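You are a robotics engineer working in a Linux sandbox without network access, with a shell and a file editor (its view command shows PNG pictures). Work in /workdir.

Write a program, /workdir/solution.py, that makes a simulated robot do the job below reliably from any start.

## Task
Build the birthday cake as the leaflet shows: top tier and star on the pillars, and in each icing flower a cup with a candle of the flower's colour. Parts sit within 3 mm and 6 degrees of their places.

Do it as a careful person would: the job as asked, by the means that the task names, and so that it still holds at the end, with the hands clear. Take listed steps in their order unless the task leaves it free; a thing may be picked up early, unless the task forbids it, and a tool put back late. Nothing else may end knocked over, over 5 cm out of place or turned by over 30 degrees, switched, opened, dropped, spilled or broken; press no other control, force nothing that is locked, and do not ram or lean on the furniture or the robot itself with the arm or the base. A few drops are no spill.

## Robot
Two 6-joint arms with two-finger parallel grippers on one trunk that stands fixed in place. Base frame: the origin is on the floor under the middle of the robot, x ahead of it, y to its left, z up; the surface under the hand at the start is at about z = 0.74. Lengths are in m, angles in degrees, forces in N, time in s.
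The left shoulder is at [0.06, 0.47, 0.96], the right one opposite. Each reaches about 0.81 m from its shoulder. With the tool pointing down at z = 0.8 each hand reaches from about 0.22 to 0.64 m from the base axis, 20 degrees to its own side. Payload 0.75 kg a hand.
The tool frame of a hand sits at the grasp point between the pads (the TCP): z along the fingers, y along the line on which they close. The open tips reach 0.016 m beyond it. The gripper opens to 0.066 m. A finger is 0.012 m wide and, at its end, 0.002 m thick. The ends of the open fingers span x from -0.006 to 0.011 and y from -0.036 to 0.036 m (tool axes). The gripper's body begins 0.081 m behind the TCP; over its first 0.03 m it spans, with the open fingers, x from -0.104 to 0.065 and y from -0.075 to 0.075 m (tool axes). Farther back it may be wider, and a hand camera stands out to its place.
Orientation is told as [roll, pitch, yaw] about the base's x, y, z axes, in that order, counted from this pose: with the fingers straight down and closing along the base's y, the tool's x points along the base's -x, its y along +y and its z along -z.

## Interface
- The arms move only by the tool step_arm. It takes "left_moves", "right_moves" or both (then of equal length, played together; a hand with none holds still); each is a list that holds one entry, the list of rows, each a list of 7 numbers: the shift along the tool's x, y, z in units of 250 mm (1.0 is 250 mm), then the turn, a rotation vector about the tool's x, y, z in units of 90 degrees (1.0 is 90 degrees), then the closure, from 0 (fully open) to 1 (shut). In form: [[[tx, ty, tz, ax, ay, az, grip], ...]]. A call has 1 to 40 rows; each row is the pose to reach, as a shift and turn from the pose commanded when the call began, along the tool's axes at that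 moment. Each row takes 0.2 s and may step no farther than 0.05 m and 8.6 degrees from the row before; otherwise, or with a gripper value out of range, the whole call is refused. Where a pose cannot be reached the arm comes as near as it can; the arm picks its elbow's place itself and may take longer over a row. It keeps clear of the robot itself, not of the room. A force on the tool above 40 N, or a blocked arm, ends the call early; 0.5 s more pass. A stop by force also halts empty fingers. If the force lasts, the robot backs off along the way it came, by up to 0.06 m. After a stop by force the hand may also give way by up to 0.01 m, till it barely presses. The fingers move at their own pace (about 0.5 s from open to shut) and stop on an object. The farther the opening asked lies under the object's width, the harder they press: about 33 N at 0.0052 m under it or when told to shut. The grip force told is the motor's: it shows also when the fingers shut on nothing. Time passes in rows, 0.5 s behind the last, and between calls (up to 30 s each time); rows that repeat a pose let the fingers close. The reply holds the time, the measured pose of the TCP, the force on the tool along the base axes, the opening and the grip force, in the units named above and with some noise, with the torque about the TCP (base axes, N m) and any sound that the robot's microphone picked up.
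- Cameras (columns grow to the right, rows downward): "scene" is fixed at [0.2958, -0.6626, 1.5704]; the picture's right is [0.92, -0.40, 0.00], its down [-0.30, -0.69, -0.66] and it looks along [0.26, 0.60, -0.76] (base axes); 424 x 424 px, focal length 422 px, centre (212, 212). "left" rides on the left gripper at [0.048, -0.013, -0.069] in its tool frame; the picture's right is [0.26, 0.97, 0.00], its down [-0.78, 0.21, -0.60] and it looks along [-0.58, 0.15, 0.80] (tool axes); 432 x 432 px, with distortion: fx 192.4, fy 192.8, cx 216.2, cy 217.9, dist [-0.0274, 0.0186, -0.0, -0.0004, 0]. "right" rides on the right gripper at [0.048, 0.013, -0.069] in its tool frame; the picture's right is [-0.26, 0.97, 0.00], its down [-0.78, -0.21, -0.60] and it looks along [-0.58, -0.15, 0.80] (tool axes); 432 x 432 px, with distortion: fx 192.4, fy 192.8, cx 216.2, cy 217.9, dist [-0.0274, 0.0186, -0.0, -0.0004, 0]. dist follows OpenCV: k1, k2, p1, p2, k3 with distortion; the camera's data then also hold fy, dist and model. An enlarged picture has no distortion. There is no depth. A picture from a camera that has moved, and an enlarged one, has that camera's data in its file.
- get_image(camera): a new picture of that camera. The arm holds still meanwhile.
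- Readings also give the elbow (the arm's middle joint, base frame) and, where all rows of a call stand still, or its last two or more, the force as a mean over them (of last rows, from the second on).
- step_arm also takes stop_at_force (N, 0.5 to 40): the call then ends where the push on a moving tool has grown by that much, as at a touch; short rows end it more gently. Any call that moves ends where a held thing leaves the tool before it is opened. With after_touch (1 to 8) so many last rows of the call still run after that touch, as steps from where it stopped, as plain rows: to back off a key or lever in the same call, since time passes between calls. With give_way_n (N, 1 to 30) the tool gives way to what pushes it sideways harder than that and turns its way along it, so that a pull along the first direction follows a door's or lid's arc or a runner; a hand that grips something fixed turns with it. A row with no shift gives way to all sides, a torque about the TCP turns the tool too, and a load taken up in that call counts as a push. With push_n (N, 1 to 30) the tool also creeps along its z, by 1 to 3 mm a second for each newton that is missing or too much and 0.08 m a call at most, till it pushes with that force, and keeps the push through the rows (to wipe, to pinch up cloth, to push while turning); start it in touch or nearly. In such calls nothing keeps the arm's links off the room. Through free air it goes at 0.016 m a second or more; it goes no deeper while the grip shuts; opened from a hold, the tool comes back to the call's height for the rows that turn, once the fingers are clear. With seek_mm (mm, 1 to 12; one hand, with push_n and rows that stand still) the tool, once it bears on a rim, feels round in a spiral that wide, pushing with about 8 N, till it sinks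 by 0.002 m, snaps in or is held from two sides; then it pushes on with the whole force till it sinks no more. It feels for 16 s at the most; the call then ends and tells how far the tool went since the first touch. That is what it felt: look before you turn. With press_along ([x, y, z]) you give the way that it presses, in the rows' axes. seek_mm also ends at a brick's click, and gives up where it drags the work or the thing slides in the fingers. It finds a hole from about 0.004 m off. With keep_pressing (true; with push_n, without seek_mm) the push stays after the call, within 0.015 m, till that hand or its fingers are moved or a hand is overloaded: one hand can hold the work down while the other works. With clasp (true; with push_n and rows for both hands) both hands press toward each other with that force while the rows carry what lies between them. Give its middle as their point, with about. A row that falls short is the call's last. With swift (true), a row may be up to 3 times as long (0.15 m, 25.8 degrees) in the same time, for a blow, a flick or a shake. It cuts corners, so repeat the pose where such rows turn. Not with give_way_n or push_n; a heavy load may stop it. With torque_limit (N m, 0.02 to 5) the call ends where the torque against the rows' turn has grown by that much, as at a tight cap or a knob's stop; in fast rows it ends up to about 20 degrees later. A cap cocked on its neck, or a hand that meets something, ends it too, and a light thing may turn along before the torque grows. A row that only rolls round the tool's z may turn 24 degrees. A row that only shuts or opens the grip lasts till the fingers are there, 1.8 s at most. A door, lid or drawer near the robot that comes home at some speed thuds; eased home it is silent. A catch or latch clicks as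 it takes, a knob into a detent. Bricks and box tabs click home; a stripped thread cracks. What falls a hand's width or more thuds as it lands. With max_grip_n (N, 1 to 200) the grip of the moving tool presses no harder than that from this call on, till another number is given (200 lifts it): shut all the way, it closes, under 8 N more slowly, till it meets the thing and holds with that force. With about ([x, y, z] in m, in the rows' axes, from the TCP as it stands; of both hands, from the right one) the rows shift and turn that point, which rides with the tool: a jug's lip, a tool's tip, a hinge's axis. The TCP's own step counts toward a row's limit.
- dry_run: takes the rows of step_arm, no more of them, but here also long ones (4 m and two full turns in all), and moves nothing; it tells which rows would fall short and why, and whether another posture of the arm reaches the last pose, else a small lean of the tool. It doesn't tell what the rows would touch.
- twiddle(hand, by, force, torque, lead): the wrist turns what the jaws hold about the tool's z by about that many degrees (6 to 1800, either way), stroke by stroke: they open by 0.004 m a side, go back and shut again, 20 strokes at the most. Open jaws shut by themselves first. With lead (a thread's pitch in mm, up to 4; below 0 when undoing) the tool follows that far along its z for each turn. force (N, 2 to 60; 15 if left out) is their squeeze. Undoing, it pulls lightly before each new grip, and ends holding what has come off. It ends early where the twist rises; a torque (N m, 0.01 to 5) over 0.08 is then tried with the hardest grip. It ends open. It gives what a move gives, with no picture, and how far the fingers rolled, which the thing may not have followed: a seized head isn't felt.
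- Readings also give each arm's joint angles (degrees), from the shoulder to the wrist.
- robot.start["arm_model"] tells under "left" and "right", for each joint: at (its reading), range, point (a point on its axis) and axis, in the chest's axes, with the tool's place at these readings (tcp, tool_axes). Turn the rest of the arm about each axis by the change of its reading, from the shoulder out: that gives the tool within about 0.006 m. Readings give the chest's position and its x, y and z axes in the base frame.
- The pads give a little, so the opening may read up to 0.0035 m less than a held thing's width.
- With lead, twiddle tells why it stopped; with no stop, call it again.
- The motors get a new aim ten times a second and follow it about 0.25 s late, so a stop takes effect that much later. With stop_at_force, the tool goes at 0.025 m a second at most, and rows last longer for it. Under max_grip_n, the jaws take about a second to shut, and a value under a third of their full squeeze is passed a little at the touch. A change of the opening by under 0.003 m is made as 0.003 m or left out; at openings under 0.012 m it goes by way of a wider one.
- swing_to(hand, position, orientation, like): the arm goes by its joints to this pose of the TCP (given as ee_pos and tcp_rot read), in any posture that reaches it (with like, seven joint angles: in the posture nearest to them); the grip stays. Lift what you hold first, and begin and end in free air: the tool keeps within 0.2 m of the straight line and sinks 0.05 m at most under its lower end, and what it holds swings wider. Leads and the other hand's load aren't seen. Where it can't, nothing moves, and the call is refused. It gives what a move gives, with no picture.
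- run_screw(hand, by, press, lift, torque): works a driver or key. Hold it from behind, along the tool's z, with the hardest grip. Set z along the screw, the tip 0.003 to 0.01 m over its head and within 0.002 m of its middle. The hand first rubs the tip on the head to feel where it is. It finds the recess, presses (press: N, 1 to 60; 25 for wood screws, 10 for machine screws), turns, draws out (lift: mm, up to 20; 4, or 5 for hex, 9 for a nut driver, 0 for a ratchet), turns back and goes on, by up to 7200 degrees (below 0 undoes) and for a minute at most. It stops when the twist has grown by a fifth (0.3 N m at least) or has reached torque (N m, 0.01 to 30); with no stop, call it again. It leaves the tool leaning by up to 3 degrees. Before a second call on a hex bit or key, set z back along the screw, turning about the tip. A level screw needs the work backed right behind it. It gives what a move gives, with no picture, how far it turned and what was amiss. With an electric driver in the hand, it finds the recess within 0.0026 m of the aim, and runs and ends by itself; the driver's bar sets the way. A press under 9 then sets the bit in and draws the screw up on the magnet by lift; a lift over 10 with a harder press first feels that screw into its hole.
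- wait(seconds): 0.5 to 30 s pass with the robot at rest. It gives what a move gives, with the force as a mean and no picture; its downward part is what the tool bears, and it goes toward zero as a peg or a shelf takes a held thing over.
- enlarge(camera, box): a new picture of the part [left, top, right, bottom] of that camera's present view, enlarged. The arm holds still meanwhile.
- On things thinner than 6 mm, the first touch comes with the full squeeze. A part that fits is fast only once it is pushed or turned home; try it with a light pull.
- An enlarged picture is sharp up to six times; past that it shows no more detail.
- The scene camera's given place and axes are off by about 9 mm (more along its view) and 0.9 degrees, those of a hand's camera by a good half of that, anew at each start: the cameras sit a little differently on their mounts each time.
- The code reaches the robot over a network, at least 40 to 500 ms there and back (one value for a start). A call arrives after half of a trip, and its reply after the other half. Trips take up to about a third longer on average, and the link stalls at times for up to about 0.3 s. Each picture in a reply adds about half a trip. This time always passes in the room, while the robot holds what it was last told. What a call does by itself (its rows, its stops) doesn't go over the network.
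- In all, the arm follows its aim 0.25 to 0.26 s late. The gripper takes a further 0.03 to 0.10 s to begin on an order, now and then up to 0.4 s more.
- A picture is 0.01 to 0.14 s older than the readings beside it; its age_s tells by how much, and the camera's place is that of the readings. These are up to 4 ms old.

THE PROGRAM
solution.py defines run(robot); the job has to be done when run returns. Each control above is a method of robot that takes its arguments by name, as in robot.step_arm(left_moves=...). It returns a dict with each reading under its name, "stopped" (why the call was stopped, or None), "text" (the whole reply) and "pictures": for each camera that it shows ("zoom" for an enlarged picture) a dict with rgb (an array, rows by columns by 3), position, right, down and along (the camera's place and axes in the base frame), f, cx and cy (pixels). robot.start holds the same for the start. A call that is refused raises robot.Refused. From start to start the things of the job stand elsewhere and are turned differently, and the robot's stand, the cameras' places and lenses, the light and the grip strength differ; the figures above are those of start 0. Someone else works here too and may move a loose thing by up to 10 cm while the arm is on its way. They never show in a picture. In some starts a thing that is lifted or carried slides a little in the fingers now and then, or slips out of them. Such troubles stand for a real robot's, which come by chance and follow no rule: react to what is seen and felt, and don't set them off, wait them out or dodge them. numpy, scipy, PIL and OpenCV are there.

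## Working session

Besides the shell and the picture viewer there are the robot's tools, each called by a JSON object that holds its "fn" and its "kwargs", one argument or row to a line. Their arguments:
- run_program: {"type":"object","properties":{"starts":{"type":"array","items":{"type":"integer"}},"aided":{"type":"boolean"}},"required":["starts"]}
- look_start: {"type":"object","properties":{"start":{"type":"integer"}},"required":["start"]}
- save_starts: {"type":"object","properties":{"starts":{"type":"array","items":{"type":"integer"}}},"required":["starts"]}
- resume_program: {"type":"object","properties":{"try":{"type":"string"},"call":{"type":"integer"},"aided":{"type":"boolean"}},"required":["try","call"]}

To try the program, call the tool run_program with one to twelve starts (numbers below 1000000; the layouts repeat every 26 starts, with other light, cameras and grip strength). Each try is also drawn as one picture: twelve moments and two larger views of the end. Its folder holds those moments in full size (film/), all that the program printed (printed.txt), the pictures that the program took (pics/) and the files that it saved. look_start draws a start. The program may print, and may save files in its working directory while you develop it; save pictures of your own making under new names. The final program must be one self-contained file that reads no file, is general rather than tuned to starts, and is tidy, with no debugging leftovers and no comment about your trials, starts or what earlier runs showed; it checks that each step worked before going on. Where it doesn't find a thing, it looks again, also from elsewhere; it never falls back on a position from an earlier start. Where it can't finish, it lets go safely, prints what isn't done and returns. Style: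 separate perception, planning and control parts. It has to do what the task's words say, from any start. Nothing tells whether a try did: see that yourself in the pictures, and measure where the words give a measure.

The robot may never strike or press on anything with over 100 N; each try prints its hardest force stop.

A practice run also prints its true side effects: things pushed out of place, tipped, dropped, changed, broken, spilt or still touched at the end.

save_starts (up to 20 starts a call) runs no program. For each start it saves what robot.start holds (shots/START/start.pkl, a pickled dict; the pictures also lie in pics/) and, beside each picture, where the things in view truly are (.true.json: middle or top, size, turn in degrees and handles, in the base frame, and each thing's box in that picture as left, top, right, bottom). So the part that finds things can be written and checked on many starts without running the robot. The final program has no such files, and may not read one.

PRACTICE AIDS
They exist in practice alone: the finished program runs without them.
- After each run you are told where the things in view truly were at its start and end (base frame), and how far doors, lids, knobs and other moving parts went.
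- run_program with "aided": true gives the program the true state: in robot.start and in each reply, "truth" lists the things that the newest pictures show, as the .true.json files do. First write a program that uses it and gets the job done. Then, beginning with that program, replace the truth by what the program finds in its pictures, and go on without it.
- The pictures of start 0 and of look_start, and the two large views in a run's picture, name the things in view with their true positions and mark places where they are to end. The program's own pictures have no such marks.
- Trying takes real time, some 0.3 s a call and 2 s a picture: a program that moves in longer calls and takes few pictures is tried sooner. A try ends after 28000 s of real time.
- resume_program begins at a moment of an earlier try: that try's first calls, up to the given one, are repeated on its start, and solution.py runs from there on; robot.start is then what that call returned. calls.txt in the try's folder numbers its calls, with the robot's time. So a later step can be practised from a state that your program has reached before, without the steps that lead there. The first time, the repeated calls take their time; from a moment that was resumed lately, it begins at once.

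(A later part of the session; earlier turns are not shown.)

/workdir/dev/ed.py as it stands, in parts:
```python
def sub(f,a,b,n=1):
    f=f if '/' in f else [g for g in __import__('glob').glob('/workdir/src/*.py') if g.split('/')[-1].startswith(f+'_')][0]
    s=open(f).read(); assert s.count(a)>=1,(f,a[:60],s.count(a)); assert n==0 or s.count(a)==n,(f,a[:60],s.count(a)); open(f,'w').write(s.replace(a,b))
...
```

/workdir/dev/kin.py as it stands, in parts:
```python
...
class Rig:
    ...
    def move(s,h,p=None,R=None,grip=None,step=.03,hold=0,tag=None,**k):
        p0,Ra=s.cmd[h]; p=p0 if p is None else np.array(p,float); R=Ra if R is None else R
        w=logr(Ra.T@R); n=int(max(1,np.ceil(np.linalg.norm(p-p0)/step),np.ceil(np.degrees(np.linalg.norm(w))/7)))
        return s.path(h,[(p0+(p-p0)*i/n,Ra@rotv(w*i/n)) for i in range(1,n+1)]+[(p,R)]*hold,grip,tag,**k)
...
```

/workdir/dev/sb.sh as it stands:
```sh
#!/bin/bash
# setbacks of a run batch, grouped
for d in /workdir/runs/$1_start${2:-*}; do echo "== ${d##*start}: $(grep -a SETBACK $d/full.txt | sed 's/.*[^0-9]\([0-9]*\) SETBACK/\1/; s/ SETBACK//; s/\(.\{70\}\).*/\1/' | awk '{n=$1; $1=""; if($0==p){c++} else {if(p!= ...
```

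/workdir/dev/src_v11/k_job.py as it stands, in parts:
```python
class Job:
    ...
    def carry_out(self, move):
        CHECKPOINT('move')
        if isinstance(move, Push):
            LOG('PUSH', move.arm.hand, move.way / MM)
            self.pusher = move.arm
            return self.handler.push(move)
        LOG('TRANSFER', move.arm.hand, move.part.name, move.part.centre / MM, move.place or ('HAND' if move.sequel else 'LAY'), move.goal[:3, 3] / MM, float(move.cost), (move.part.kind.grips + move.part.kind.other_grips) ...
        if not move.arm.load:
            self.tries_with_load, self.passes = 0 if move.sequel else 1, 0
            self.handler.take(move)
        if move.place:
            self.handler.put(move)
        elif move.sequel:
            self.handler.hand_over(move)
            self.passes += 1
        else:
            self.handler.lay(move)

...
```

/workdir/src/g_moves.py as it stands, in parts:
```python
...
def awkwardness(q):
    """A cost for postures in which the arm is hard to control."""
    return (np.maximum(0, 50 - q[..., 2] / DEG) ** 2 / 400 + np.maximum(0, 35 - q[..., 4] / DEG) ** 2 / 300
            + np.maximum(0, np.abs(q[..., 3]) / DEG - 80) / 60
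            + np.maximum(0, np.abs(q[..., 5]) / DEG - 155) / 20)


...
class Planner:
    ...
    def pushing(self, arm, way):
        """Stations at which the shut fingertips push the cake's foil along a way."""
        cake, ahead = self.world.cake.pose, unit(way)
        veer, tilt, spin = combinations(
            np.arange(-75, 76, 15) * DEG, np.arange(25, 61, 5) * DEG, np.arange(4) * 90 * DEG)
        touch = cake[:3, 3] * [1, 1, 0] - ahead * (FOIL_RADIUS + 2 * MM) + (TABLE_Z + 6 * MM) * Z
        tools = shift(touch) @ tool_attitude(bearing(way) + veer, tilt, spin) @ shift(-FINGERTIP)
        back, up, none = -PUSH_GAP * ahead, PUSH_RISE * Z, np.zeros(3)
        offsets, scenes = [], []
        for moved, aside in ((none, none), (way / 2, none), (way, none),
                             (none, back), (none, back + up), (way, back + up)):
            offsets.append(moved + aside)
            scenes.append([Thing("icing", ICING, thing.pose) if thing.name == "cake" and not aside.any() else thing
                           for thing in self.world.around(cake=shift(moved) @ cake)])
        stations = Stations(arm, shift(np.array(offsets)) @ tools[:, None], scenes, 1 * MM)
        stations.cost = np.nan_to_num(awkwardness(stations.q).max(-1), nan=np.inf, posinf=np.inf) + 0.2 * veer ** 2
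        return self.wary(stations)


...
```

```bash
cd /workdir; cat dev/x21.py; cat dev/sim.py; cat dev/res.sh; grep -n "def inspect" -A50 src/i_scout.py; sed -n 345,397p src/g_moves.py
```

```text
def main(robot):
    r=pickle.load(open('/workdir/runs/070_start191/rec.pkl','rb'))
    job=loads([m for m in r['marks'] if m[0]==1703 and m[1]=='move'][0][2]); job.rig.robot=robot; setjob(job); rig=job.rig
    left,right=job.rig.arms
    for a in job.rig.arms: a.update(robot.start); a.guess_command()
    left.closure=1.0
    def state(i):
        t=robot.get_image(camera='scene')
        c=[x for x in t['truth'] if 'iced' in x['name']]
        tip=apply(left.tool,FINGERTIP)
        print('\nS',i,(tip/MM).round(1),[(np.round(x['centre'],4).tolist(),x['tilt'],x['yaw'],round(length(np.subtract(x['centre'],tip)[:2])/MM,1)) for x in c],round(left.held_down/MM,1),round(lean_of(TOOL_DOWN@left.tool)/DEG,1))
    rig.resume(left); rig.lift(left,0.03)
    ease=rig.ease
    def e(*a): state('end'); ease(*a); state('eased')
    rig.ease=e
    for ang,dist,left,face,lo in [(a,d,rig.arms[h],f,lo) for a,d,h,f,lo in WAYS]:
        way=apply(turn(Z,ang*DEG),dist*X)
        def ask(p):
            st=p.pushing(left,way); T=st.paths[:,0]; i=st.best(p.limit,np.where(((np.abs(T[:,2,1])>np.abs(T[:,2,0]))==(face=='back'))&(lean_of(TOOL_DOWN@T)>lo*DEG),0,np.inf))
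            return i and Push(left,st.paths[i][0],way)
        push=job.plan(ask); print('tilt',round(lean_of(TOOL_DOWN@push.tool)/DEG),push.tool[2,:2].round(2))
        job.handler.push(push); state('lifted')
        job.scout.look_for_cake(left,(0.2,0.25),0.03)
run=dev(main)
from lib import *
import multiprocessing,traceback
def sim(k):
    job=world(k); W=job.world; arms=job.rig.arms; out=f'{k} ({W.cake.pose[0,3]:.2f},{W.cake.pose[1,3]:.2f}): '; t=time.process_time(); n=0
    def push(m): W.move_cake(shift(m.way)@W.cake.pose); return f' <{m.arm.hand[0]}{bearing(m.way)/DEG:.0f},{length(m.way)*100:.0f}>'
    try:
        for step in W.steps:
            out+=' '+step[0].name[:3]+':'
            while (P:=[p for p in step if not p.part]):
                n+=1; assert n<50
                t1=time.process_time(); m=easiest(arms,W,lambda p:p.next_move(P)); dt=time.process_time()-t1
                if isinstance(m,Push): out+=push(m)
                elif m.sequel:
                    T=m.sequel; a=T.arm; a.load,a.grip,a.hold=m.part,T.grip,inverse(T.grasp); W.loose.remove(m.part); q0=a.q; m.part.pose=m.goal; a.q=a.postures(m.goal@T.grasp)
                    o=easiest(arms,W,lambda p:p.onward(a,P)); a.load=None; a.q=q0
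                    out+=f' H{m.arm.hand[0]}({m.cost:.1f}>{o.cost:.1f})'; m.part.pose=o.goal; o.place.part=m.part
                elif m.place: out+=f' {m.arm.hand[0]}{m.cost:.1f}'+('e' if m.grip is not m.part.kind.grips[0] else ''); m.part.pose=m.goal; m.place.part=m.part; W.loose.remove(m.part)
                else: out+=f' {"T" if m.goal[2,3]<.755 else "B"}{(m.part.kind.grips+m.part.kind.other_grips).index(m.grip)}({m.cost:.1f})'; m.part.pose=m.goal; m.part.was_laid=True
                if dt>6: out+=f'[{dt:.0f}s]'
        while length(W.cake.pose[:3,3]-W.cake_home)>.02:
            n+=1; assert n<70
            out+=push(easiest(arms,W,lambda p:p.push(W.cake_home,.09)))
    except Exception: out+=' FAIL '+traceback.format_exc()[-300:]; open(f'/tmp/fail{k}.pkl','wb').write(dumps(job))
    print(out,f'| {n} moves {time.process_time()-t:.0f}s',flush=True)
if __name__=='__main__':
    with multiprocessing.Pool(2) as p: p.map(sim,[int(a) for a in sys.argv[1:]] or worlds(),1)
#!/bin/bash
cd /workdir/dev; (echo "RUN,CALL,NSTEPS='$1',$2,$3"; cat xr.py) > x0.py; ./build.sh x0.py
379:    def inspect(self):
380-        """Looks over the upper parts of the finished cake, and more closely at those that seem amiss."""
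381-        upper = [place for place in self.world.places if place.part and place.name not in ("pillar", "cup")]
382-        for suspect, _ in self.look_over(upper, self.world.cake.pose[:3, 3] + 0.05 * Z, 0.1):
383-            for place, fit in self.look_over([suspect], suspect.part.middle, 0.06):
384-                if fit.score > 0.7:
385-                    self.reject(place, fit)
386-                self.check_seat(place)
387-
388-    def search(self, part):
389-        """Looks for a part that was lost: where it was last, round about, and all over the table."""
390-        world, point = self.world, part.middle
391-        place = next(place for place in world.places if place.takes(part))
392-        self.follow_board(point)
393-        if point[2] < BOARD_TOP + 0.04 and (found := self.examine(part.name, point)):
394-            world.loose.append(found)
395-        for spread, distances in ((0.13, (0.18, 0.22)), (0.25, (0.24, 0.3))):
396-            if world.missing(place) > 0:
397-                views = self.overview(point, spread, distances, 4)
398-                self.gather(place, views, point[:2] - 1.3 * spread, point[:2] + 1.3 * spread, True)
            away = np.nan_to_num(travel_time(stations.q[:, -1], arm.q))
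            if index := self.wary(stations).best(self.limit, 4 * np.minimum(away, 0.1) + 0.3 * away):
                offers.append(Transfer(arm, part, arm.grip, None, goals[index], place, stations.cost[index]))
        return min(offers, key=lambda offer: offer.cost - self.remoteness(arm, offer.goal, offer.place), default=None)

    def setting_down(self, arm):
        """The best way to lay a held part down anywhere: as it rests, or else with the hand upright."""
        part, poses = arm.load, laying_poses(self.world, arm.load)
        grasps = turn(Z, SIDES[::18] if part.name == "star" else SIDES) @ inverse(arm.hold)
        upright = shift(poses[:, :3, 3]) @ tool_attitude(yaw_of(poses), 0.0)
        fingers = apply(np.array(finger_poses(np.eye(4), arm.grip.opening)), FINGER.corners)
        carried = np.vstack([apply(arm.hold, part.shape.corners), *fingers])
        surfaces = apply(poses, part.shape.corners)[..., 2].min(1)
        for tools in (steepest(poses, grasps[None])[0], upright):
            tools = shift(np.outer(surfaces - apply(tools, carried)[..., 2].min(1), Z)) @ tools
            stations = Stations.from_above(arm, GRAZE @ tools, self.world.around(),
                                           arm.grip.opening, part.kind.rise, self.slack)
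            if index := self.wary(stations).best(self.limit):
                return Transfer(arm, part, arm.grip, None, tools[index] @ arm.hold, None, stations.cost[index])
        return None

    def clear_cake(self):
        """A transfer that takes a part out of the cake's way, or None."""
        return first_answer(self.relay(part) for part in self.world.loose
                     if self.nearness(part) and part.centre[2] < BOARD_TOP and not part.was_laid)

    # ---- Pushes

    def fetch_cake(self):
        return self.push(self.within_reach, 0.06)

    def push(self, target, longest):
        """The push that brings the cake nearest to a point, or None."""
        here, others = self.world.cake.pose[:3, 3] * [1, 1, 0], self.world.fixtures + self.world.loose
        distances = np.arange(0, longest + MM, 0.01)
        ways = apply(turn(Z, np.arange(0, 360, 10) * DEG), np.outer(distances, X))
        rims = (here + ways)[:, :, None] + circle(FOIL_RADIUS, (TABLE_Z + 6 * MM) * Z)
        spare = clearance(others, rims).min(2)
        if not self.slack:    # leave room for the fingers to push it away from a board again
            spare = np.minimum(spare, clearance(self.world.named("board"), rims, 0.06).min(2) - 0.03)
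        free = np.minimum.accumulate(spare >= np.minimum(spare[:, :1] - 0.5 * MM, 4 * MM + 0.1 * distances), 1)
        free &= (here + ways)[..., 0] > min(here[0], self.nearest) - 5 * MM
        gains = free * (length(target[:2] - here[:2]) - length(target[:2] - (here + ways)[..., :2]))
        for heading in np.argsort(-gains.max(1))[:(gains.max(1) > 4 * MM).sum()]:
            way = ways[heading, gains[heading].argmax()]
            offers = [(stations.cost[index], Push(stations.arm, stations.paths[index][0], way))
                      for stations in (self.pushing(arm, way) for arm in self.arms if not arm.load)
                      if (index := stations.best(self.limit))]
            if offers:
                return min(offers, key=lambda offer: offer[0])[1]
        return None

    def pushing(self, arm, way):
```

```bash
cd /workdir; sed -n 1,135p src/g_moves.py; grep -n "def tool_attitude" -A8 src/*.py
```

```text
# ======================================================================================
# Planning: how a part is taken and put, and how the cake is brought within reach
# ======================================================================================

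def awkwardness(q):
    """A cost for postures in which the arm is hard to control."""
    return (np.maximum(0, 50 - q[..., 2] / DEG) ** 2 / 400 + np.maximum(0, 35 - q[..., 4] / DEG) ** 2 / 300
            + np.maximum(0, np.abs(q[..., 3]) / DEG - 80) / 60
            + np.maximum(0, np.abs(q[..., 5]) / DEG - 155) / 20)


class Stations:
    """Short paths of tool poses along which an arm might work, with their costs.

    Each pose of a path has its own obstacles. A cost is a lower bound until the room along
    its path is checked; slack is taken off the safety margins.
    """

    def __init__(self, arm, paths, scenes, opening, slack=0.0):
        self.arm, self.paths, self.scenes, self.opening, self.slack = arm, paths, scenes, opening, slack
        self.q = np.full(paths.shape[:-2] + (6,), np.nan)
        downward = paths[..., 0, 2, 2] < 0.1
        self.q[downward] = arm.kinematics.joints(paths[downward])
        cost = awkwardness(self.q).mean(-1) + length(np.diff(self.q, axis=-2)).sum(-1)
        self.cost, self.checked = np.where(np.isnan(cost), np.inf, cost), np.zeros(cost.shape, bool)

    @classmethod
    def from_above(cls, arm, tools, obstacles, opening, rise, slack=0.0):
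        paths = shift(np.outer([0, rise / 2, rise], Z)) @ tools[..., None, :, :]
        return cls(arm, paths, [obstacles] * 3, opening, slack)

    @classmethod
    def from_behind(cls, arm, tools, obstacles, opening, slack=0.0):
        return cls(arm, tools[..., None, :, :] @ np.array([np.eye(4), STAND_OFF]), [obstacles] * 2, opening, slack)

    def check(self, merit, count=40):
        """Checks the room at the unchecked stations of least finite merit."""
        merit = np.where(self.checked, np.inf, merit).ravel()
        which = np.argsort(merit)[:min(count, np.isfinite(merit).sum())]
        self.checked.flat[which] = True
        q, least = self.q.reshape(self.cost.size, -1, 6)[which], np.full(len(which), 5 * MM)
        for level, stride in [(0, 11), (0, 1)] + [(level, 3) for level in range(1, q.shape[1])]:
            left = least >= -self.slack
            if left.any():
                spare = room(self.arm, q[left, level], self.scenes[level], self.opening, 5 * MM, stride)
                least[left] = np.minimum(least[left], spare)
        self.cost.flat[which] += np.where(least < -self.slack, np.inf, (1 - least / (5 * MM)) ** 2)

    def best(self, limit=np.inf, extra=0.0):
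        """Index of the cheapest station with room, or None if it costs more than a limit."""
        while (merit := self.cost + extra).min() < limit:
            index = np.unravel_index(merit.argmin(), merit.shape)
            if self.checked[index]:
                return index
            self.check(np.where(merit < limit, merit, np.inf))
        return None

    def assortment(self, limit):
        """The indices of the cheapest station with room in every third row, as far as it is under a limit."""
        rows = np.arange(0, len(self.cost), 3)
        wanted = np.isin(np.arange(len(self.cost)), rows)[:, None] & (self.cost < limit)
        self.check(np.where(wanted, self.cost, np.inf), wanted.sum())
        return [(row, self.cost[row].argmin()) for row in rows if self.cost[row].min() < limit]


def cheapest(first, second, limit, symmetry=0):
    """The pair of stations in one row that costs least, under a limit: its cost and indices, or None.

    With a symmetry, only columns that lie an equal part of a whole turn apart go together.
    """
    def mates(costs):
        if not symmetry:
            return costs.min(1, keepdims=True)
        return np.tile(costs.reshape(len(costs), symmetry, -1).min(1), symmetry)

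    while (total := first.cost + mates(second.cost)).min() < limit:
        one = np.unravel_index(total.argmin(), total.shape)
        alone = np.full(total.shape, np.inf)
        alone[one] = 0
        other = np.unravel_index((second.cost + mates(alone)).argmin(), second.cost.shape)
        if first.checked[one] and second.checked[other]:
            return total[one], one, other
        for own, partner in ((first, second), (second, first)):
            merit = own.cost + mates(partner.cost)
            if not own.checked.flat[merit.argmin()]:
                own.check(np.where(merit < limit, merit, np.inf))
    return None


class Transfer:
    """How an arm takes a part (a grip, and the tool in the part's frame) and where it goes.

    It goes to a place on the cake, or is passed on at the goal by a sequel of the other arm,
    which may have places to put it in. With neither, it is laid at the goal to be taken anew.
    """

    def __init__(self, arm, part, grip, grasp, goal=None, place=None, cost=0.0):
        self.arm, self.part, self.grip, self.grasp = arm, part, grip, grasp
        self.goal, self.place, self.cost = goal, place, cost
        self.sequel, self.places_ahead = None, []


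class Push:
    """One straight push on the cake's foil with shut fingers: the tool at the touch, and the way."""

    def __init__(self, arm, tool, way):
        self.arm, self.tool, self.way = arm, tool, way


def steepest(poses, grasps):
    """For each row of grasps and each pose of a part, the tool pose that is most upright."""
    columns = np.einsum("pi,rsi->rps", poses[:, 2, :3], grasps[..., :3, 2]).argmin(-1)
    return poses @ np.take_along_axis(grasps, columns[..., None, None], 1)


def crowding(tools, grip, other_tool, other_grip, least):
    """A cost for how near two hands come on one part, open or shut; infinite under a least room."""
    other = hand_things(other_tool, other_grip.opening) + hand_things(other_tool, other_grip.shut)[1:]
    spare = np.min([hand_room(tools, other, opening, 6 * MM, 3) for opening in (grip.opening, grip.shut)], axis=0)
    return np.where(spare > least, (1 - spare / (6 * MM)) ** 2, np.inf)


def on_its_rest(part):
    """A part's pose, lifted onto the surface under it where it was measured a little too low."""
    sunk = np.array([TABLE_Z, BOARD_TOP, CAKE_TOP]) - apply(part.pose, part.shape.corners)[:, 2].min()
    return shift(Z * sunk[sunk < 3 * MM].max(initial=0.0)) @ part.pose


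def laying_poses(world, part):
    """Poses in which a part may be laid on a free spot of a board, or of the table between the arms."""
    kind = part.kind
    x, y = combinations([-0.05, 0.0, 0.05], [-0.09, -0.045, 0.0, 0.045, 0.09])
    spots = [apply(board.pose, np.c_[x, y, 0 * x]) for board in world.named("board")]
src/a_geometry.py:120:def tool_attitude(heading, tilt, spin=0.0):
src/a_geometry.py-121-    """The tool pointing down, tilted towards a heading, then spun about its own axis."""
src/a_geometry.py-122-    return turn(Z, heading) @ turn(Y, -np.asarray(tilt)) @ TOOL_DOWN @ turn(Z, spin)
src/a_geometry.py-123-
src/a_geometry.py-124-
src/a_geometry.py-125-class Kinematics:
src/a_geometry.py-126-    """One arm: its nominal chain, and the errors by which the true arm differs from it."""
src/a_geometry.py-127-
src/a_geometry.py-128-    UPPER_ARM = np.array([0.05955, 0.0, 0.3])
```

```bash
cd /workdir; sed -n 135,345p src/g_moves.py; cat dev/ed.py; cat dev/build.sh; cat dev/x8.py
```

```text
    spots = [apply(board.pose, np.c_[x, y, 0 * x]) for board in world.named("board")]
    nearest = max(0.26, world.table_edge + 0.03 + kind.shape.radius)
    x, y = combinations(nearest + np.arange(5) * 0.04, np.arange(-0.12, 0.13, 0.04))
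    on_table = np.c_[x, y, 0 * x + TABLE_Z]
    needed = kind.shape.radius + 0.015
    spots.append(on_table[clearance(world.named("board", "cake", "leaflet"), on_table, 0.1) > needed])
    spots, others = np.vstack(spots), [thing for thing in world.loose if thing is not part]
    spots = spots[clearance(others, spots + 0.01 * Z, 0.1) > needed]
    lying = shift(-apply(kind.stances[0], kind.shape.centre) * [1, 1, 0]) @ kind.stances[0]
    yaws = [-15, 0, 15, 165, 180, 195] if kind.rolls else range(0, 360, 20)    # not towards the table's edge
    return (shift(spots)[:, None] @ turn(Z, np.radians(yaws)) @ lying).reshape(-1, 4, 4)


GRAZE = shift(2 * MM * Z)                 # the fingertips may graze the surface that a part rests on
STAND_OFF = shift(-0.035 * Z)             # in a hand-over, a hand comes and goes along its fingers
FINGERTIP = np.array([PAD_X, 0, 16 * MM])
PUSH_GAP, PUSH_RISE = 0.01, 0.03          # the fingers come down and go up this far from the foil
PATIENCES = [(2.2, 0.0, 0.0), (3.5, 1.5 * MM, 0.0), (7.0, 3.5 * MM, 0.0), (11.0, 3.5 * MM, 3 * MM)]


class Planner:
    """Chooses the next move for the world as it stands.

    Its patience sets a limit of cost, a slack that is taken off the safety margins, and a
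    leeway that is taken off them too to reach a cornered part.
    """

    def __init__(self, arms, world, patience):
        self.arms, self.world, self.patience = arms, world, patience
        self.limit, self.slack, self.leeway = PATIENCES[patience]
        self.nearest = world.table_edge + 0.09                            # to the robot that the cake may come
        self.within_reach = np.array([max(0.41, self.nearest), -0.02])    # where it is easiest for both arms
        self.taking, self.putting = functools.cache(self.taking), functools.cache(self.putting)

    def next_move(self, places):
        """A transfer or a push that helps to fill one of the places, or None."""
        parts = sorted(self.world.parts_for(places[0]), key=lambda part: -self.nearness(part))
        return (self.direct(places, parts) or first_answer(self.handover(places, part) for part in parts)
                or self.roundabout(places, parts) or self.fetch_cake() or self.clear_cake())

    def wary(self, stations):
        """The stations, made dearer where they are like poses at which something has failed."""
        for failed in self.world.failures:
            near = length(stations.paths[..., :3, 3] - failed[:3, 3]) < 12 * MM
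            near[near] = (stations.paths[near][:, :3, :3] * failed[:3, :3]).sum((1, 2)) > 1 + 2 * np.cos(20 * DEG)
            stations.cost += 0.6 * near.any(-1)
        return stations

    # ---- Transfers

    def taking(self, arm, part, grip):
        stations = Stations.from_above(arm, GRAZE @ on_its_rest(part) @ grip.grasps, self.world.around([part]),
                                       grip.opening, part.kind.rise, self.slack + self.leeway)
        stations.cost += grip.cost
        return self.wary(stations)

    def putting(self, arm, place, grip):
        return Stations.from_above(arm, self.world.cake.pose @ place.local @ grip.grasps, self.world.around(),
                                   grip.opening, place.kind.rise, self.slack - 1.5 * MM)

    def nearness(self, part):
        """A bonus for a part that lies in the way of the cake."""
        here = self.world.cake.pose[:2, 3]
        return 0.8 * (length(part.centre[:2] - np.linspace(here, self.within_reach, 5)).min() < FOIL_RADIUS + 0.06)

    @staticmethod
    def remoteness(arm, goal, place):
        """A bonus for the far pillars, to which the near ones would bar the way."""
        return 25 * (place.name == "pillar") * length(goal[:3, 3] - arm.kinematics.shoulder)

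    def direct(self, places, parts):
        """The best transfer of one of the parts to one of the places, or None."""
        best, bound = None, np.inf
        for arm, part, place in itertools.product(self.arms, parts, places):
            goal = self.world.cake.pose @ place.local
            bias = -self.nearness(part) - self.remoteness(arm, goal, place)
            for grip in part.kind.grips:
                taking = self.taking(arm, part, grip)
                limit = min(self.limit, bound - bias)
                found = taking.cost.min() < limit and cheapest(
                    taking, self.putting(arm, place, grip), limit, part.kind.symmetry)
                if found:
                    cost, one, other = found
                    turned = goal @ turn(Z, grip.sides[other[1]] - grip.sides[one[1]])
                    best, bound = Transfer(arm, part, grip, grip.grasps[one], turned, place, cost), cost + bias
        return best

    def holds(self, arm, part):
        """The ways in which an arm holds a part, or can take it just to pass it on."""
        if arm.load is part:
            yield Transfer(arm, part, arm.grip, inverse(arm.hold))
        for grip in part.kind.other_grips if part in self.world.loose else ():
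            taking = self.taking(arm, part, grip)
            for index in taking.assortment(self.limit):
                yield Transfer(arm, part, grip, grip.grasps[index], cost=taking.cost[index])

    def receptions(self, arm, kind, places):
        """For each grip, rows of its grasps by which an arm could put a part in, if any, and their costs."""
        for grip in kind.grips:
            costs = np.where(np.arange(len(grip.grasps)) % 3 | len(places), np.inf, grip.cost)
            for putting in (self.putting(arm, place, grip) for place in places):
                for index in putting.assortment(self.limit):
                    costs[index[0]] = min(costs[index[0]], putting.cost[index] + grip.cost)
            if np.isfinite(costs).any():
                yield grip, grip.grasps[np.isfinite(costs)], costs[np.isfinite(costs), None]

    def handover(self, places, part):
        """A good way to pass a part through the air to an arm that can put it in one of the places, or None.

        Without places, any grasp of the other arm will do.
        """
        offers = []
        for giver, taker in itertools.permutations(self.arms):
            for grip, grasps, costs in self.receptions(taker, part.kind, places):
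                for offer in self.holds(giver, part):
                    total = costs + crowding(grasps[:, ::3], grip, offer.grasp, offer.grip, 2 * MM)
                    best = np.unravel_index(total.argmin(), total.shape)
                    offer.cost += total[best]
                    offer.sequel, offer.places_ahead = Transfer(taker, part, grip, grasps[:, ::3][best]), places
                    offers.append(offer)
        offers = sorted((offer for offer in offers if offer.cost < self.limit), key=lambda offer: offer.cost)
        return first_answer(self.meeting(offer) for offer in offers[:12])

    def meeting(self, giving):
        """The transfer with a goal in the air at which both arms are at ease and have room, or None."""
        taking, obstacles = giving.sequel, self.world.around([giving.part])
        x, y, z, heading, tilt, spin = combinations(
            (0.34, 0.42, 0.5), (-0.06, 0.0, 0.06), (0.96, 1.03), np.arange(-150, 151, 25) * DEG,
            np.arange(25, 86, 15) * DEG, np.arange(0, 360, 20) * DEG)
        poses = shift(np.c_[x, y, z]) @ tool_attitude(heading, tilt, spin) @ inverse(giving.grasp)
        poses = poses[clearance(obstacles, np.c_[x, y, z], 0.08) > 0.07]
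        give, take = (Stations.from_behind(own.arm, poses[:, None] @ own.grasp, obstacles, own.grip.opening, -4 * MM)
                      for own in (giving, taking))
        for stations in (give, take):
            self.wary(stations).cost += (1 + stations.paths[..., 0, 2, 2]) ** 2 / 2
        for _ in range(8):
            if not (found := cheapest(give, take, self.limit)):
                return None
            index = found[1]
            giver = arm_things(giving.arm, give.q[index][0], giving.grip.width)
            if room(taking.arm, take.q[index], giver, taking.grip.opening).min() > 1.5 * MM:
                giving.goal = poses[index[0]]
                return giving
            give.cost[index] = np.inf
        return None

    def receiving(self, giving):
        """The best way for an arm to take a part from the other hand, with little turning, or None."""
        giver, taker, part, offers = giving.arm, giving.sequel.arm, giving.part, []
        obstacles = self.world.around() + arm_things(giver, giver.q, giver.opening)
        for grip, grasps, costs in self.receptions(taker, part.kind, giving.places_ahead):
            stations = Stations.from_behind(taker, part.pose @ grasps, obstacles, grip.opening, self.slack)
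            stations.cost += costs + 5 * np.nan_to_num(travel_time(stations.q[..., -1, :], taker.q))
            stations.cost += crowding(part.pose @ grasps, grip, giver.tool, giver.grip, -min(self.slack, 0.5 * MM))
            if index := stations.best(self.limit + 1):
                offers.append(Transfer(taker, part, grip, grasps[index], cost=stations.cost[index]))
        return min(offers, key=lambda offer: offer.cost, default=None)

    def roundabout(self, places, parts):
        """A way to lay one of the parts where an arm can take it and put it in, or None."""
        arms = sorted(self.arms, key=lambda arm: length(arm.kinematics.shoulder - parts[0].centre))
        return first_answer(self.relay(part, arm, grip, row) for arm in arms if not parts[0].kind.rolls
                            for grip, row in self.wishes(arm, places) for part in parts)

    def wishes(self, arm, places):
        """Grips, each with a row of its grasps, by which an arm could put in a part that it finds laid down."""
        kind = places[0].kind
        for place, grip in itertools.product(places, kind.grips[::-1]):
            lean = lean_of(TOOL_DOWN @ steepest(kind.stances[0][None], grip.grasps))
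            extra = np.where(lean < 47 * DEG, 0.5 * lean, np.inf)
            if index := self.putting(arm, place, grip).best(self.limit / 2, extra):
                yield grip, index[0]

    def relay(self, part, taker=None, wanted=None, row=None):
        """The best way to lay a part elsewhere: for an arm to take it by a wanted grip, if one is given."""
        kind, obstacles, best, limit = part.kind, self.world.around([part]), None, self.limit + 1.5
        grips = [(arm, grip) for arm in self.arms for grip in kind.grips + kind.other_grips
                 if self.taking(arm, part, grip).best(self.limit)]
        if not grips:
            return None
        poses = laying_poses(self.world, part)
        if taker:
            tools = steepest(poses, wanted.grasps[[row]])[0]
            afterwards = Stations.from_above(taker, GRAZE @ tools, obstacles, wanted.opening, kind.rise, self.slack)
            givers = np.min([length(poses[:, :3, 3] - arm.kinematics.shoulder) for arm, _ in grips], axis=0)
            afterwards.check(afterwards.cost + np.maximum(0, givers - 0.6) * 10, 200)
            costs = np.where(afterwards.checked, afterwards.cost, np.inf)
        else:
            costs = np.where(poses[:, 2, 3] > BOARD_TOP - 2 * MM, 0.0, np.inf)
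        poses, costs = poses[costs < self.limit / 2], costs[costs < self.limit / 2]
        for arm, grip in grips if len(poses) else ():
            tools = steepest(poses, grip.grasps)
            laying = Stations.from_above(arm, GRAZE @ GRAZE @ tools, obstacles, grip.opening, kind.rise)
            laying.cost += costs
            if found := cheapest(self.taking(arm, part, grip), laying, limit):
                limit, one, other = found
                goal = tools[other] @ inverse(grip.grasps[one])
                best = Transfer(arm, part, grip, grip.grasps[one], goal, None, limit)
        return best

    def onward(self, arm, places, planned=None):
        """The best way on for a held part: to one of the places, with little turning of the hand."""
        part, offers = arm.load, []
        for place in places:
            seat, symmetry = self.world.seat(place), part.kind.symmetry
            turns = np.linspace(0, 2 * np.pi, symmetry or 108, endpoint=False)
            first = 0 if symmetry else yaw_of(part.pose if planned is None else planned) - yaw_of(seat)
            goals = seat @ turn(Z, first + turns)
            stations = Stations.from_above(arm, goals @ inverse(arm.hold), self.world.around(),
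                                           arm.grip.opening, part.kind.rise, self.slack)
            away = np.nan_to_num(travel_time(stations.q[:, -1], arm.q))
def sub(f,a,b,n=1):
    f=f if '/' in f else [g for g in __import__('glob').glob('/workdir/src/*.py') if g.split('/')[-1].startswith(f+'_')][0]
    s=open(f).read(); assert s.count(a)>=1,(f,a[:60],s.count(a)); assert n==0 or s.count(a)==n,(f,a[:60],s.count(a)); open(f,'w').write(s.replace(a,b))
def between(f,a,z,b):
    f=[g for g in __import__('glob').glob('/workdir/src/*.py') if g.split('/')[-1].startswith(f+'_')][0]
    s=open(f).read(); assert s.count(a)==1,(a,s.count(a)); i=s.index(a); j=s.index(z,i+len(a)) if z else len(s); open(f,'w').write(s[:i]+b+s[j:])
#!/bin/bash
cd /workdir; cat src/[a-z]_*.py dev/shim.py dev/$1 > solution.py; python3 -c "import ast;ast.parse(open('/workdir/solution.py').read())"
def main(robot):
    job=Job(robot); setjob(job); job.build(); job.finish()
    print('# setbacks',job.setbacks,'undone',[str(p) for p in job.world.places if not p.part])
run=dev(main)
```

```bash
cd /workdir/dev; cat > e53.py <<'E'
from ed import *
sub('g','''        stations.cost = np.nan_to_num(awkwardness(stations.q).max(-1), nan=np.inf, posinf=np.inf) + 0.2 * veer ** 2
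''','''        stations.cost = np.nan_to_num(awkwardness(stations.q).max(-1), nan=np.inf, posinf=np.inf) + 0.2 * veer ** 2
        stations.cost += 2.5 * np.sin(spin) ** 2    # a fingertip that lies flat can get under the foil's rim
''')
sub('k','''            self.pusher = move.arm
''','''            self.pusher, self.inspected = move.arm, False
''')
E
python3 e53.py; (time OMP_NUM_THREADS=1 timeout 570 python3 sim.py) 2>&1 | cut -c1-330
```

```text
0 (0.54,-0.06):  pil: r0.3 r0.3 r0.3 r0.3 cup: l0.2 l0.4 Hl(1.2>0.2) Hl(0.6>0.1) <r130,6> <r140,2> <l-120,5> <r150,5> Hl(1.1>0.5) B3(2.8) l0.5 pla: r0.2 tie: r0.3 sta: r0.2 can: l0.2 l0.3 can: l0.2 Hl(0.6>0.1) can: l0.2 l1.4e <r-20,9> <r-10,4> | 26 moves 18s
1 (0.51,0.03):  pil: r0.3 r0.3 r0.3 r0.3 cup: l0.4 l1.1 l1.2 Hl(0.8>0.1) Hl(1.7>0.4) <l-140,6> <l-140,3> <r150,3> <l-110,1> Hl(1.5>0.9) pla: r0.2 tie: r0.3 sta: r0.2 can: l0.2 l0.2 can: l0.2 Hl(0.6>0.1) can: l0.2 l0.2 <l30,9> <l20,2> | 25 moves 23s
2 (0.39,-0.10):  pil: r0.3 r0.3 r0.3 r0.3 cup: l1.4 l2.0 Hl(0.9>0.1) Hl(0.9>0.1) Hl(1.6>0.6) <r80,6> <r60,2> Hl(2.3>0.9) pla: r0.1 tie: r0.3 sta: r0.2 can: l0.2 Hl(0.6>0.1) can: l0.2 l0.3 can: l0.2 l0.2 <l-100,8> | 22 moves 24s
3 (0.43,-0.01):  pil: r0.3 r0.3 r0.3 r0.3 cup: l0.2 l0.6 Hl(0.6>0.1) Hl(0.6>0.1) Hl(1.7>0.9) <l-150,3> Hl(1.4>0.9) pla: r0.2 tie: r0.3 sta: r0.2 can: l0.2 Hl(0.6>0.1) can: l0.2 l0.4 can: l0.2 l0.2 <r30,3> | 21 moves 24s
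4 (0.58,-0.21):  pil: r0.3 r0.3 r0.3 r0.3 cup: r0.3 r0.7 Hl(0.6>0.1) Hl(1.1>0.5) <r120,6> <r140,6> <r150,4> Hl(1.4>0.5) <r150,1> l1.3 pla: r0.2 tie: r0.3 sta: r0.8e can: l0.2 Hl(0.6>0.1) can: l0.2 Hl(0.6>0.1) can: l0.3 l0.3 <r-40,9> <r-50,8> | 25 moves 16s
5 (0.39,0.02):  pil: r0.3 r0.3 l0.4 r0.3 cup: l0.7 l1.5 Hl(0.9>0.1) Hl(0.6>0.1) B0(0.4) l0.8 <l-60,4> Hl(2.0>1.0) pla: r0.2 tie: r0.3 sta: r0.2 can: l0.2 l0.2 can: l0.2 Hl(0.6>0.1) can: l0.2 l0.2 <r120,4> | 22 moves 27s
6 (0.41,-0.11):  pil: r0.3 r0.3 r0.3 r0.3 cup: l0.6 l1.6 Hl(0.6>0.1) Hl(0.7>0.1) Hl(1.1>0.1) <r90,6> B3(2.8) l1.4 pla: r0.1 tie: r0.3 sta: r0.2 can: l0.2 l0.3 can: l0.2 Hl(0.6>0.1) can: l0.2 r1.2 <l-90,6> | 22 moves 22s
7 (0.57,-0.05):  pil: r0.3 r0.3 r0.3 r0.3 cup: l0.3 l0.7 Hl(0.6>0.2) Hl(1.2>0.2) <r120,5> <r130,1> l1.8 <r130,3> Hl(7.6>1.1) pla: r0.2 tie: r0.3 sta: r0.2 can: l0.2 l0.3 can: l0.2 Hl(0.7>0.2) can: l0.2 Hl(0.8>0.3) <l-50,9> | 23 moves 17s
8 (0.52,-0.07):  pil: r0.3 r0.3 r0.3 r0.3 cup: l0.7 l0.2 l1.4 Hl(0.6>0.1) Hl(0.7>0.2) <r130,6> <r150,5> <l-140,4> <r100,1> l2.3 pla: r0.2 tie: r0.3 sta: r0.6 can: l0.2 l0.3 can: l0.2 l0.2 can: l0.2 Hl(0.6>0.1) <r-30,9> <r-10,4> | 25 moves 16s
9 (0.59,-0.04):  pil: r0.4 r0.3 r0.3 r0.3 cup: l0.3 l1.2 Hl(0.6>0.1) <r120,3> Hl(2.1>0.7) Hr(1.4>0.9) <r120,4> FAIL rocess_time(); m=easiest(arms,W,lambda p:p.next_move(P)); dt=time.process_time()-t1
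                              ~~~~~~~^^^^^^^^^^^^^^^^^^^^^^^^^^^^^^^^
  File "/tmp/sol_src.py", line 1981, in easiest
    raise Trouble("no move was found that has room")
sol.Trouble: no move was found that has room
 | 12 moves 9s
10 (0.38,-0.06):  pil: r0.3 r0.3 r0.3 r0.3 cup: l0.6 l1.3 Hl(0.7>0.1) Hl(1.7>0.3) Hl(0.7>0.1) Hl(1.9>0.4) pla: r0.2 tie: r0.3 sta: r0.2 can: l0.2 l0.3 can: l0.2 l0.2 can: l0.2 r0.9e | 19 moves 16s
11 (0.43,-0.11):  pil: r0.3 r0.3 r0.3 r0.4 cup: l1.1 l1.5 l2.1 Hl(1.0>0.1) Hl(0.7>0.1) Hl(0.9>0.1) pla: r0.1 tie: r0.3 sta: r0.2 can: l0.2 Hl(0.6>0.1) can: l0.3 l0.6 can: l0.2 Hl(0.6>0.1) | 19 moves 21s
12 (0.56,-0.00):  pil: r0.3 r0.3 r0.3 r0.3 cup: Hl(1.0>0.1) Hl(1.6>0.2) Hl(1.0>0.4) Hr(1.4>0.2) <l-120,6> <r130,6> B0(0.6) l0.6 <l-140,6> <r130,4> Hl(2.2>0.9) pla: r0.2 tie: r0.3 sta: r0.2 can: l0.2 Hl(0.6>0.1) can: l0.2 l0.7e can: l0.2 l0.2 <l10,9> <l0,5> | 26 moves 18s
13 (0.48,-0.04):  pil: r0.3 r0.3 r0.3 r0.3 cup: l0.2 Hl(0.6>0.1) Hl(0.6>0.1) Hl(1.9>0.2) Hr(0.7>0.2) <r150,6> <l-150,2> l3.3 pla: r0.2 tie: r0.3 sta: r0.2 can: l0.2 Hl(0.6>0.1) can: l0.2 l0.3 can: l0.2 l0.2 <r-20,7> | 22 moves 18s
14 (0.41,-0.14):  pil: r0.3 r0.3 r0.3 r0.3 cup: l0.7 l1.1 Hl(0.6>0.1) Hl(1.3>0.3) Hl(0.8>0.1) Hl(0.6>0.1) pla: r0.2 tie: r0.3 sta: r0.2 can: l0.3 l0.3 can: l0.2 Hl(0.6>0.1) can: l0.2 r0.5 | 19 moves 18s
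15 (0.46,-0.07):  pil: r0.3 r0.3 r0.3 r0.3 cup: l0.2 l0.2 r1.4 Hl(1.3>0.1) Hl(1.1>0.5) <r140,6> B0(0.4) l0.5 pla: r0.2 tie: r0.3 sta: r0.2 can: l0.2 l1.0e can: l0.2 l0.2 can: l0.2 Hl(0.6>0.1) <r-40,6> | 22 moves 20s
16 (0.44,-0.10):  pil: r0.3 r0.3 r0.3 r0.3 cup: l0.2 l1.7 Hl(0.7>0.1) Hl(0.6>0.1) Hl(1.4>0.1) <r130,6> <r40,1> l2.6 pla: r0.1 tie: r0.3 sta: r0.3 can: l0.2 Hl(0.6>0.1) can: l0.2 l0.3 can: l0.2 l1.1e <l-60,6> | 22 moves 20s
17 (0.53,-0.10):  pil: r0.3 r0.3 r0.3 r0.3 cup: l0.3 l0.5 r0.6 Hl(0.6>0.1) T2(0.8) l1.1 <r140,3> <r140,1> Hl(2.6>1.8) pla: r0.2 tie: r0.3 sta: r0.2 can: l0.2 Hl(0.8>0.2) can: l0.3 l0.9e can: l0.2 Hl(0.6>0.1) <l-40,4> | 23 moves 15s
18 (0.45,-0.03):  pil: l0.5 r0.3 r0.3 r0.3 cup: l0.6 l0.8 Hl(1.3>0.2) Hl(0.8>0.1) Hl(1.5>0.5) <r150,4> <l-130,1> B3(1.5) l1.1 pla: r0.2 tie: r0.3 sta: r0.2 can: l0.2 l0.3 can: l0.2 Hl(0.6>0.1) can: l0.2 l0.2 <r-20,4> | 23 moves 21s
19 (0.37,-0.11):  pil: r0.3 r0.3 r0.4 r0.4 cup: l1.3 l0.8 Hl(1.5>0.2) Hl(0.6>0.1) Hl(1.9>0.2) B3(2.1) r0.8 pla: r0.2 tie: r0.3 sta: r0.2 can: l0.2 l1.0e can: l0.2 l0.3 can: l0.2 Hl(0.6>0.1) | 20 moves 22s
20 (0.53,-0.02):  pil: r0.3 r0.3 r0.3 r0.3 cup: l0.4 l0.4 l0.9 Hl(0.6>0.1) <r140,6> <l-140,6> Hl(1.0>0.5) <r160,2> B3(2.2) l0.6 pla: r0.2 tie: r0.3 sta: r0.3 can: l0.2 l0.2 can: l0.2 l1.0e can: l0.2 Hl(0.6>0.1) <l0,9> <l-20,2> | 25 moves 18s
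21 (0.41,-0.08):  pil: r0.3 r0.3 r0.3 r0.3 cup: l0.4 l0.8 Hl(1.2>0.2) Hl(1.6>0.5) Hl(0.7>0.1) Hl(1.0>0.2) pla: r0.2 tie: r0.3 sta: r0.2 can: l0.2 l0.3 can: l0.2 Hl(0.6>0.1) can: l0.2 l1.3e | 19 moves 21s
22 (0.52,0.01):  pil: r0.3 r0.3 r0.3 r0.3 cup: l1.0 l1.5 l2.2 Hl(0.7>0.2) <l-130,6> <r140,6> B2(2.3) l0.6 <l-140,4> Hl(0.9>0.4) pla: r0.2 tie: r0.3 sta: r0.2 can: l0.2 l1.1e can: l0.2 l1.2e can: l0.2 l0.2 <l20,9> <l0,3> | 25 moves 14s
23 (0.54,-0.00):  pil: r0.3 r0.3 r0.3 r0.3 cup: l0.2 l0.4 l2.2 Hl(0.7>0.2) <l-110,4> <r130,6> <l-130,6> <r150,3> Hl(2.2>0.4) B0(1.8) l1.8 pla: r0.2 tie: r0.3 sta: r1.0e can: l0.2 l0.3 can: l0.2 l1.2e can: l0.2 Hl(0.6>0.1) <r10,9> <r10,3> | 26 moves 18s
24 (0.44,-0.05):  pil: l1.8 r0.3 r0.3 r0.3 cup: l0.2 l0.4 Hl(0.6>0.1) Hl(1.3>0.1) T2(0.9) l0.4 <r140,5> Hl(1.7>0.9) pla: r0.2 tie: r0.3 sta: r0.2 can: l0.2 Hl(0.6>0.1) can: l0.2 l0.3 can: l0.2 l0.2 <r-40,5> | 22 moves 20s
25 (0.43,-0.07):  pil: r0.3 r0.3 r0.3 r0.3 cup: l0.2 l0.2 l1.5 Hl(0.7>0.1) Hl(0.7>0.2) <r110,6> Hl(2.7>0.8) pla: r0.2 tie: r0.3 sta: r0.2 can: l0.2 Hl(0.6>0.1) can: l0.2 l0.7e can: l0.2 l0.2 <l-70,6> | 21 moves 17s

real	4m16.757s
user	8m11.946s
sys	0m2.750s
```

```bash
cd /workdir/dev; sed -i 's/stations.cost += 2.5 \* np.sin(spin)/stations.cost += 0.0 * np.sin(spin)/' ../src/g_moves.py; OMP_NUM_THREADS=1 python3 sim.py 9 7 | cut -c1-330;  sed -i 's/stations.cost += 0.0 \* np.sin(spin)/stations.cost += 1.2 * np.sin(spin)/' ../src/g_moves.py; OMP_NUM_THREADS=1 python3 sim.py 9 7 | cut -c1-330; cat lib.py | head -60
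```

```text
9 (0.59,-0.04):  pil: r0.4 r0.3 r0.3 r0.3 cup: l0.3 l1.2 Hl(0.6>0.1) <r120,3> Hl(2.1>0.7) <l-110,4> <r130,5> Hr(1.2>0.5) <l-120,4> <r140,5> Hl(2.1>1.7) pla: r0.2 tie: r0.3 sta: r0.9e can: l0.2 l0.9e can: l0.2 l0.3 can: l0.2 Hl(0.6>0.1) <l-10,9> <l-20,3> | 26 moves 15s
7 (0.57,-0.05):  pil: r0.3 r0.3 r0.3 r0.3 cup: l0.3 l0.7 Hl(0.6>0.2) Hl(1.2>0.2) <r120,5> <r130,1> <l-110,6> <r130,6> <l-130,4> Hl(1.5>0.6) <r150,4> B3(6.4) l0.5 pla: r0.2 tie: r0.3 sta: r0.2 can: l0.2 l0.3 can: l0.2 l1.7e can: l0.2 Hl(0.6>0.1) <r-10,9> <r-10,6> | 28 moves 19s
7 (0.57,-0.05):  pil: r0.3 r0.3 r0.3 r0.3 cup: l0.3 l0.7 Hl(0.6>0.2) Hl(1.2>0.2) <r120,5> <r130,1> <l-100,4> <r130,4> <l-120,5> <r150,6> l1.2 <r150,1> Hl(7.0>0.5) pla: r0.2 tie: r0.3 sta: r0.2 can: l0.2 l0.3 can: l0.2 l1.5e can: l0.2 l2.1e <l-10,9> <l-20,6> | 28 moves 15s
9 (0.59,-0.04):  pil: r0.4 r0.3 r0.3 r0.3 cup: l0.3 l1.2 Hl(0.6>0.1) <r120,3> Hl(2.1>0.7) <l-110,4> <r130,5> Hr(1.2>0.5) <l-120,4> <r140,5> Hl(2.1>1.7) pla: r0.2 tie: r0.3 sta: r0.9e can: l0.2 l0.9e can: l0.2 l0.3 can: l0.2 Hl(0.6>0.1) <l-10,9> <l-20,3> | 26 moves 15s
import glob,sys,types,numpy as np,cv2,pickle,time
np.set_printoptions(precision=4,suppress=True,linewidth=200)
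def source(): return ''.join(open(f).read() for f in sorted(glob.glob('/workdir/src/[a-z]_*.py')))
S=types.ModuleType('sol'); sys.modules['sol']=S
open('/tmp/sol_src.py','w').write(source())
exec(compile(source(),'/tmp/sol_src.py','exec'),S.__dict__)
globals().update({k:v for k,v in S.__dict__.items() if not k.startswith('__')})
from lg import load,picof,sheet,plot,rundir
def campose(p): return make_pose(Rotation.from_matrix(np.array([p['right'],p['down'],p['along']]).T).as_matrix(),p['position'])
def overlay(view,things,scenery=(),k=2,col=(0,255,0)):
    im=cv2.resize(view.rgb,None,fx=k,fy=k,interpolation=cv2.INTER_CUBIC)
    for t in things:
        for u in visible_edges(t,view,scenery)[1]: cv2.circle(im,tuple(np.rint(((u+.5)*k-.5)*16).astype(int).tolist()),14,col,-1,cv2.LINE_AA,4)
    return im
exec(compile(open('/workdir/dev/shim.py').read(),'shim','exec'),S.__dict__); loads=S.loads; dumps=S.dumps
def rdir(n,s=None): return sorted(glob.glob(f'/workdir/runs/{n:03d}_start{"*" if s is None else s}'))[-1]
def rec(d): r=pickle.load(open(d+"/rec.pkl","rb")); r["npics"]=sum(bool(l.get("reply",{}).get("pictures")) for l in r["log"]); r['dir']=d; return r
import functools,os
@functools.lru_cache(None)
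def _files(d): F=sorted((f for f in glob.glob(d+'/pics/*.png') if not os.path.basename(f).startswith('000_')),key=lambda f:int(os.path.basename(f).split('_')[0])); return F[len(F)-rec(d)["npics"]:]
def png(d,n,cam=None): return np.ascontiguousarray(cv2.imread(_files(d)[n-1] if n else f'{d}/pics/000_{cam}.png')[...,::-1])
def marks(r,tag): return [loads(b) for n,t,b in r['marks'] if t==tag]
def revive(v,d,n):
    if hasattr(v,'middle'):
        p=dict(rgb=png(d,n),f=v.focal[0],fy=v.focal[1],cx=v.middle[0]+.5,cy=v.middle[1]+.5,dist=v.distortion if v.distortion.any() else None)
        return View(p,v.pose,v.station,v.occluders)
def alltruth(r):
    out=[]
    for l in [r['start']]+[l.get('reply',{}) for l in r['log']]:
        for t in l.get('truth',[]) or []:
            if not any(o['name']==t['name'] and np.linalg.norm(np.subtract(o['centre'],t['centre']))<.004 for o in out): out.append(t)
    return out
def truthframe(job,T):
    c=[t for t in T if 'iced' in t['name']][0]; P=job.world.cake.pose; yaw=yaw_of(P)+wrap(c['yaw']*DEG-yaw_of(P),np.pi)
    return P@inverse(planar(*c['centre'][:2],CAKE_TOP,yaw))
def surveys():
    for d in [rdir(11)]+sorted(glob.glob('/workdir/runs/012_*')):
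        r=rec(d); job=marks(r,'calibrated')[0]; M=marks(r,'survey')
        yield r,job,[revive(v,d,n-1) for v,z,n in M],[revive(z,d,n) for v,z,n in M]
def unslim(v,d):
    v.rgb=png(d,v.n); v.smooth=cv2.GaussianBlur(v.rgb.astype(np.float32),(0,0),0.9); return v
def bright(im,g=.7): return ((im/255.)**g*255).astype(np.uint8)
def worlds():
    out={}
    for d in sorted(glob.glob('/workdir/runs/0*')):
        if int(os.path.basename(d)[:3])>=17 and os.path.exists(d+'/rec.pkl'):
            f=f'/workdir/dev/worlds/{int(d.split("start")[1])%26}.pkl'
            if not os.path.exists(f):
                M=[b for n,t,b in rec(d)['marks'] if t=='surveyed']
                if M and len(loads(M[0]).world.loose)==19: open(f,'wb').write(M[0])
    return sorted(int(os.path.basename(f)[:-4]) for f in glob.glob('/workdir/dev/worlds/*.pkl'))
def world(k):
    job=loads(open(f'/workdir/dev/worlds/{k}.pkl','rb').read()); W=job.world; N=World(); W.steps,W.places=N.steps,N.places; W.cake_home=W.cake.pose[:3,3].copy(); W.unseen=[]; W.failures=[]; W.fixtures=N.fixtures+[f for f in W.fixtures if f.name not in('stand','shoulders')]; W.lost=[]
    for a in job.rig.arms: a.grip=None
    W.table_edge=__import__('json').load(open('/workdir/dev/edges.json'))[str(k)]
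    for p in W.loose: p.was_laid=False
    return job
def topview(W,arms=(),size=520,lo=(.12,-.2),span=.8):
    im=np.full((size,size,3),235,np.uint8); k=size/span
    for t in sorted(W.things()+[t for a in arms for t in arm_things(a)[:3]],key=lambda t:t.centre[2]-(t.name in('board',))):
```

```bash
cd /workdir/dev; sed -i "s/return f' <{m.arm.hand\[0\]}{bearing/return f' <{\"FLAT\" if abs(m.tool[2,1])>abs(m.tool[2,0]) else \"\"}{m.arm.hand[0]}{bearing/" sim.py; (time OMP_NUM_THREADS=1 timeout 570 python3 sim.py) 2>&1 | python3 -c "
import sys,re
for l in sys.stdin: print(l.split(' ')[0],' '.join(re.findall(r'<[^>]*>|pla:|FAIL|[HBT][lr0-9]\([3-9][^)]*\)|\| .*',l)))"
```

```text
0 <r130,6> <r140,2> <l-120,5> <r150,5> pla: <r-20,9> <r-10,4> | 26 moves 18s
1 <l-140,6> <l-140,3> <r150,3> <l-110,1> pla: <l30,9> <l20,2> | 25 moves 23s
2 <r80,6> <r60,2> pla: <l-100,8> | 22 moves 24s
3 <l-150,3> pla: <r30,3> | 21 moves 24s
4 <r120,6> <r140,6> <r150,4> <r150,1> pla: <r-40,9> <r-50,8> | 25 moves 16s
5 <l-60,4> pla: <r120,4> | 22 moves 27s
6 <r90,6> pla: <l-90,6> | 22 moves 22s
7 <r120,5> <r130,1> <FLATl-100,4> <r130,4> <l-120,5> <r150,6> <r150,1> Hl(7.0>0.5) pla: <l-10,9> <l-20,6> | 28 moves 15s
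8 <r130,6> <r150,5> <l-140,4> <r100,1> pla: <r-30,9> <r-10,4> | 25 moves 16s
9 <r120,3> <FLATl-110,4> <r130,5> <l-120,4> <r140,5> pla: <l-10,9> <l-20,3> | 26 moves 15s
10 pla: | 19 moves 16s
11 pla: | 19 moves 21s
12 <l-120,6> <r130,6> <l-140,6> <r130,4> pla: <l10,9> <l0,5> | 26 moves 19s
13 <r150,6> <l-150,2> pla: <r-20,7> | 22 moves 20s
14 pla: | 19 moves 19s
15 <r140,6> pla: <r-40,6> | 22 moves 20s
16 <r130,6> <r40,1> pla: <l-60,6> | 22 moves 20s
17 <r140,3> <r140,1> pla: <l-40,4> | 23 moves 15s
18 <r150,4> <l-130,1> pla: <r-20,4> | 23 moves 22s
19 pla: | 20 moves 23s
20 <r140,6> <l-140,6> <r160,2> pla: <l0,9> <l-20,2> | 25 moves 18s
21 pla: | 19 moves 21s
22 <l-130,6> <r140,6> <l-140,4> pla: <l20,9> <l0,3> | 25 moves 14s
23 <l-110,4> <r130,6> <l-130,6> <r150,3> pla: <r10,9> <r10,3> | 26 moves 18s
24 <r140,5> pla: <r-40,5> | 22 moves 19s
25 <r110,6> pla: <l-70,6> | 21 moves 17s

 
real	4m23.956s
 
user	8m20.470s
 
sys	0m2.525s
 
```

```bash
cd /workdir/dev; grep -a "PUSH" ../runs/070_start191/printed.txt | tail -5; head -1 x0.py; cat xr.py; ./sb.sh 070 191 | tail -12
```

```text
WAYS=[(-10,.09,1,'back',0)]
def main(robot):
    r=pickle.load(open(f'/workdir/runs/{RUN}/rec.pkl','rb')); job=loads([m for m in r['marks'] if m[1] in('move','surveyed') and m[0]==CALL][-1][2]); job.rig.robot=robot; setjob(job)
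    job.__dict__.setdefault('pusher',None); job.STEPS=NSTEPS; job.build()
    if NSTEPS>50: job.finish()
    print('# setbacks',job.setbacks,'undone',[str(p) for p in job.world.places if not p.part][:3])
run=dev(main)
== 191: 417 the pillar did not go in x5;586 the cup did not go in;768 the cake could not be pushed;1022 a cup is no longer where it was;1077 a cup could not be taken;1625 a candle sticks in its hole;1734 the arm was stopped: stopped in row 2 (left hand): the force on t x2;1741 the arm was stopped: stopped in row 5 (left hand): the force on t
```

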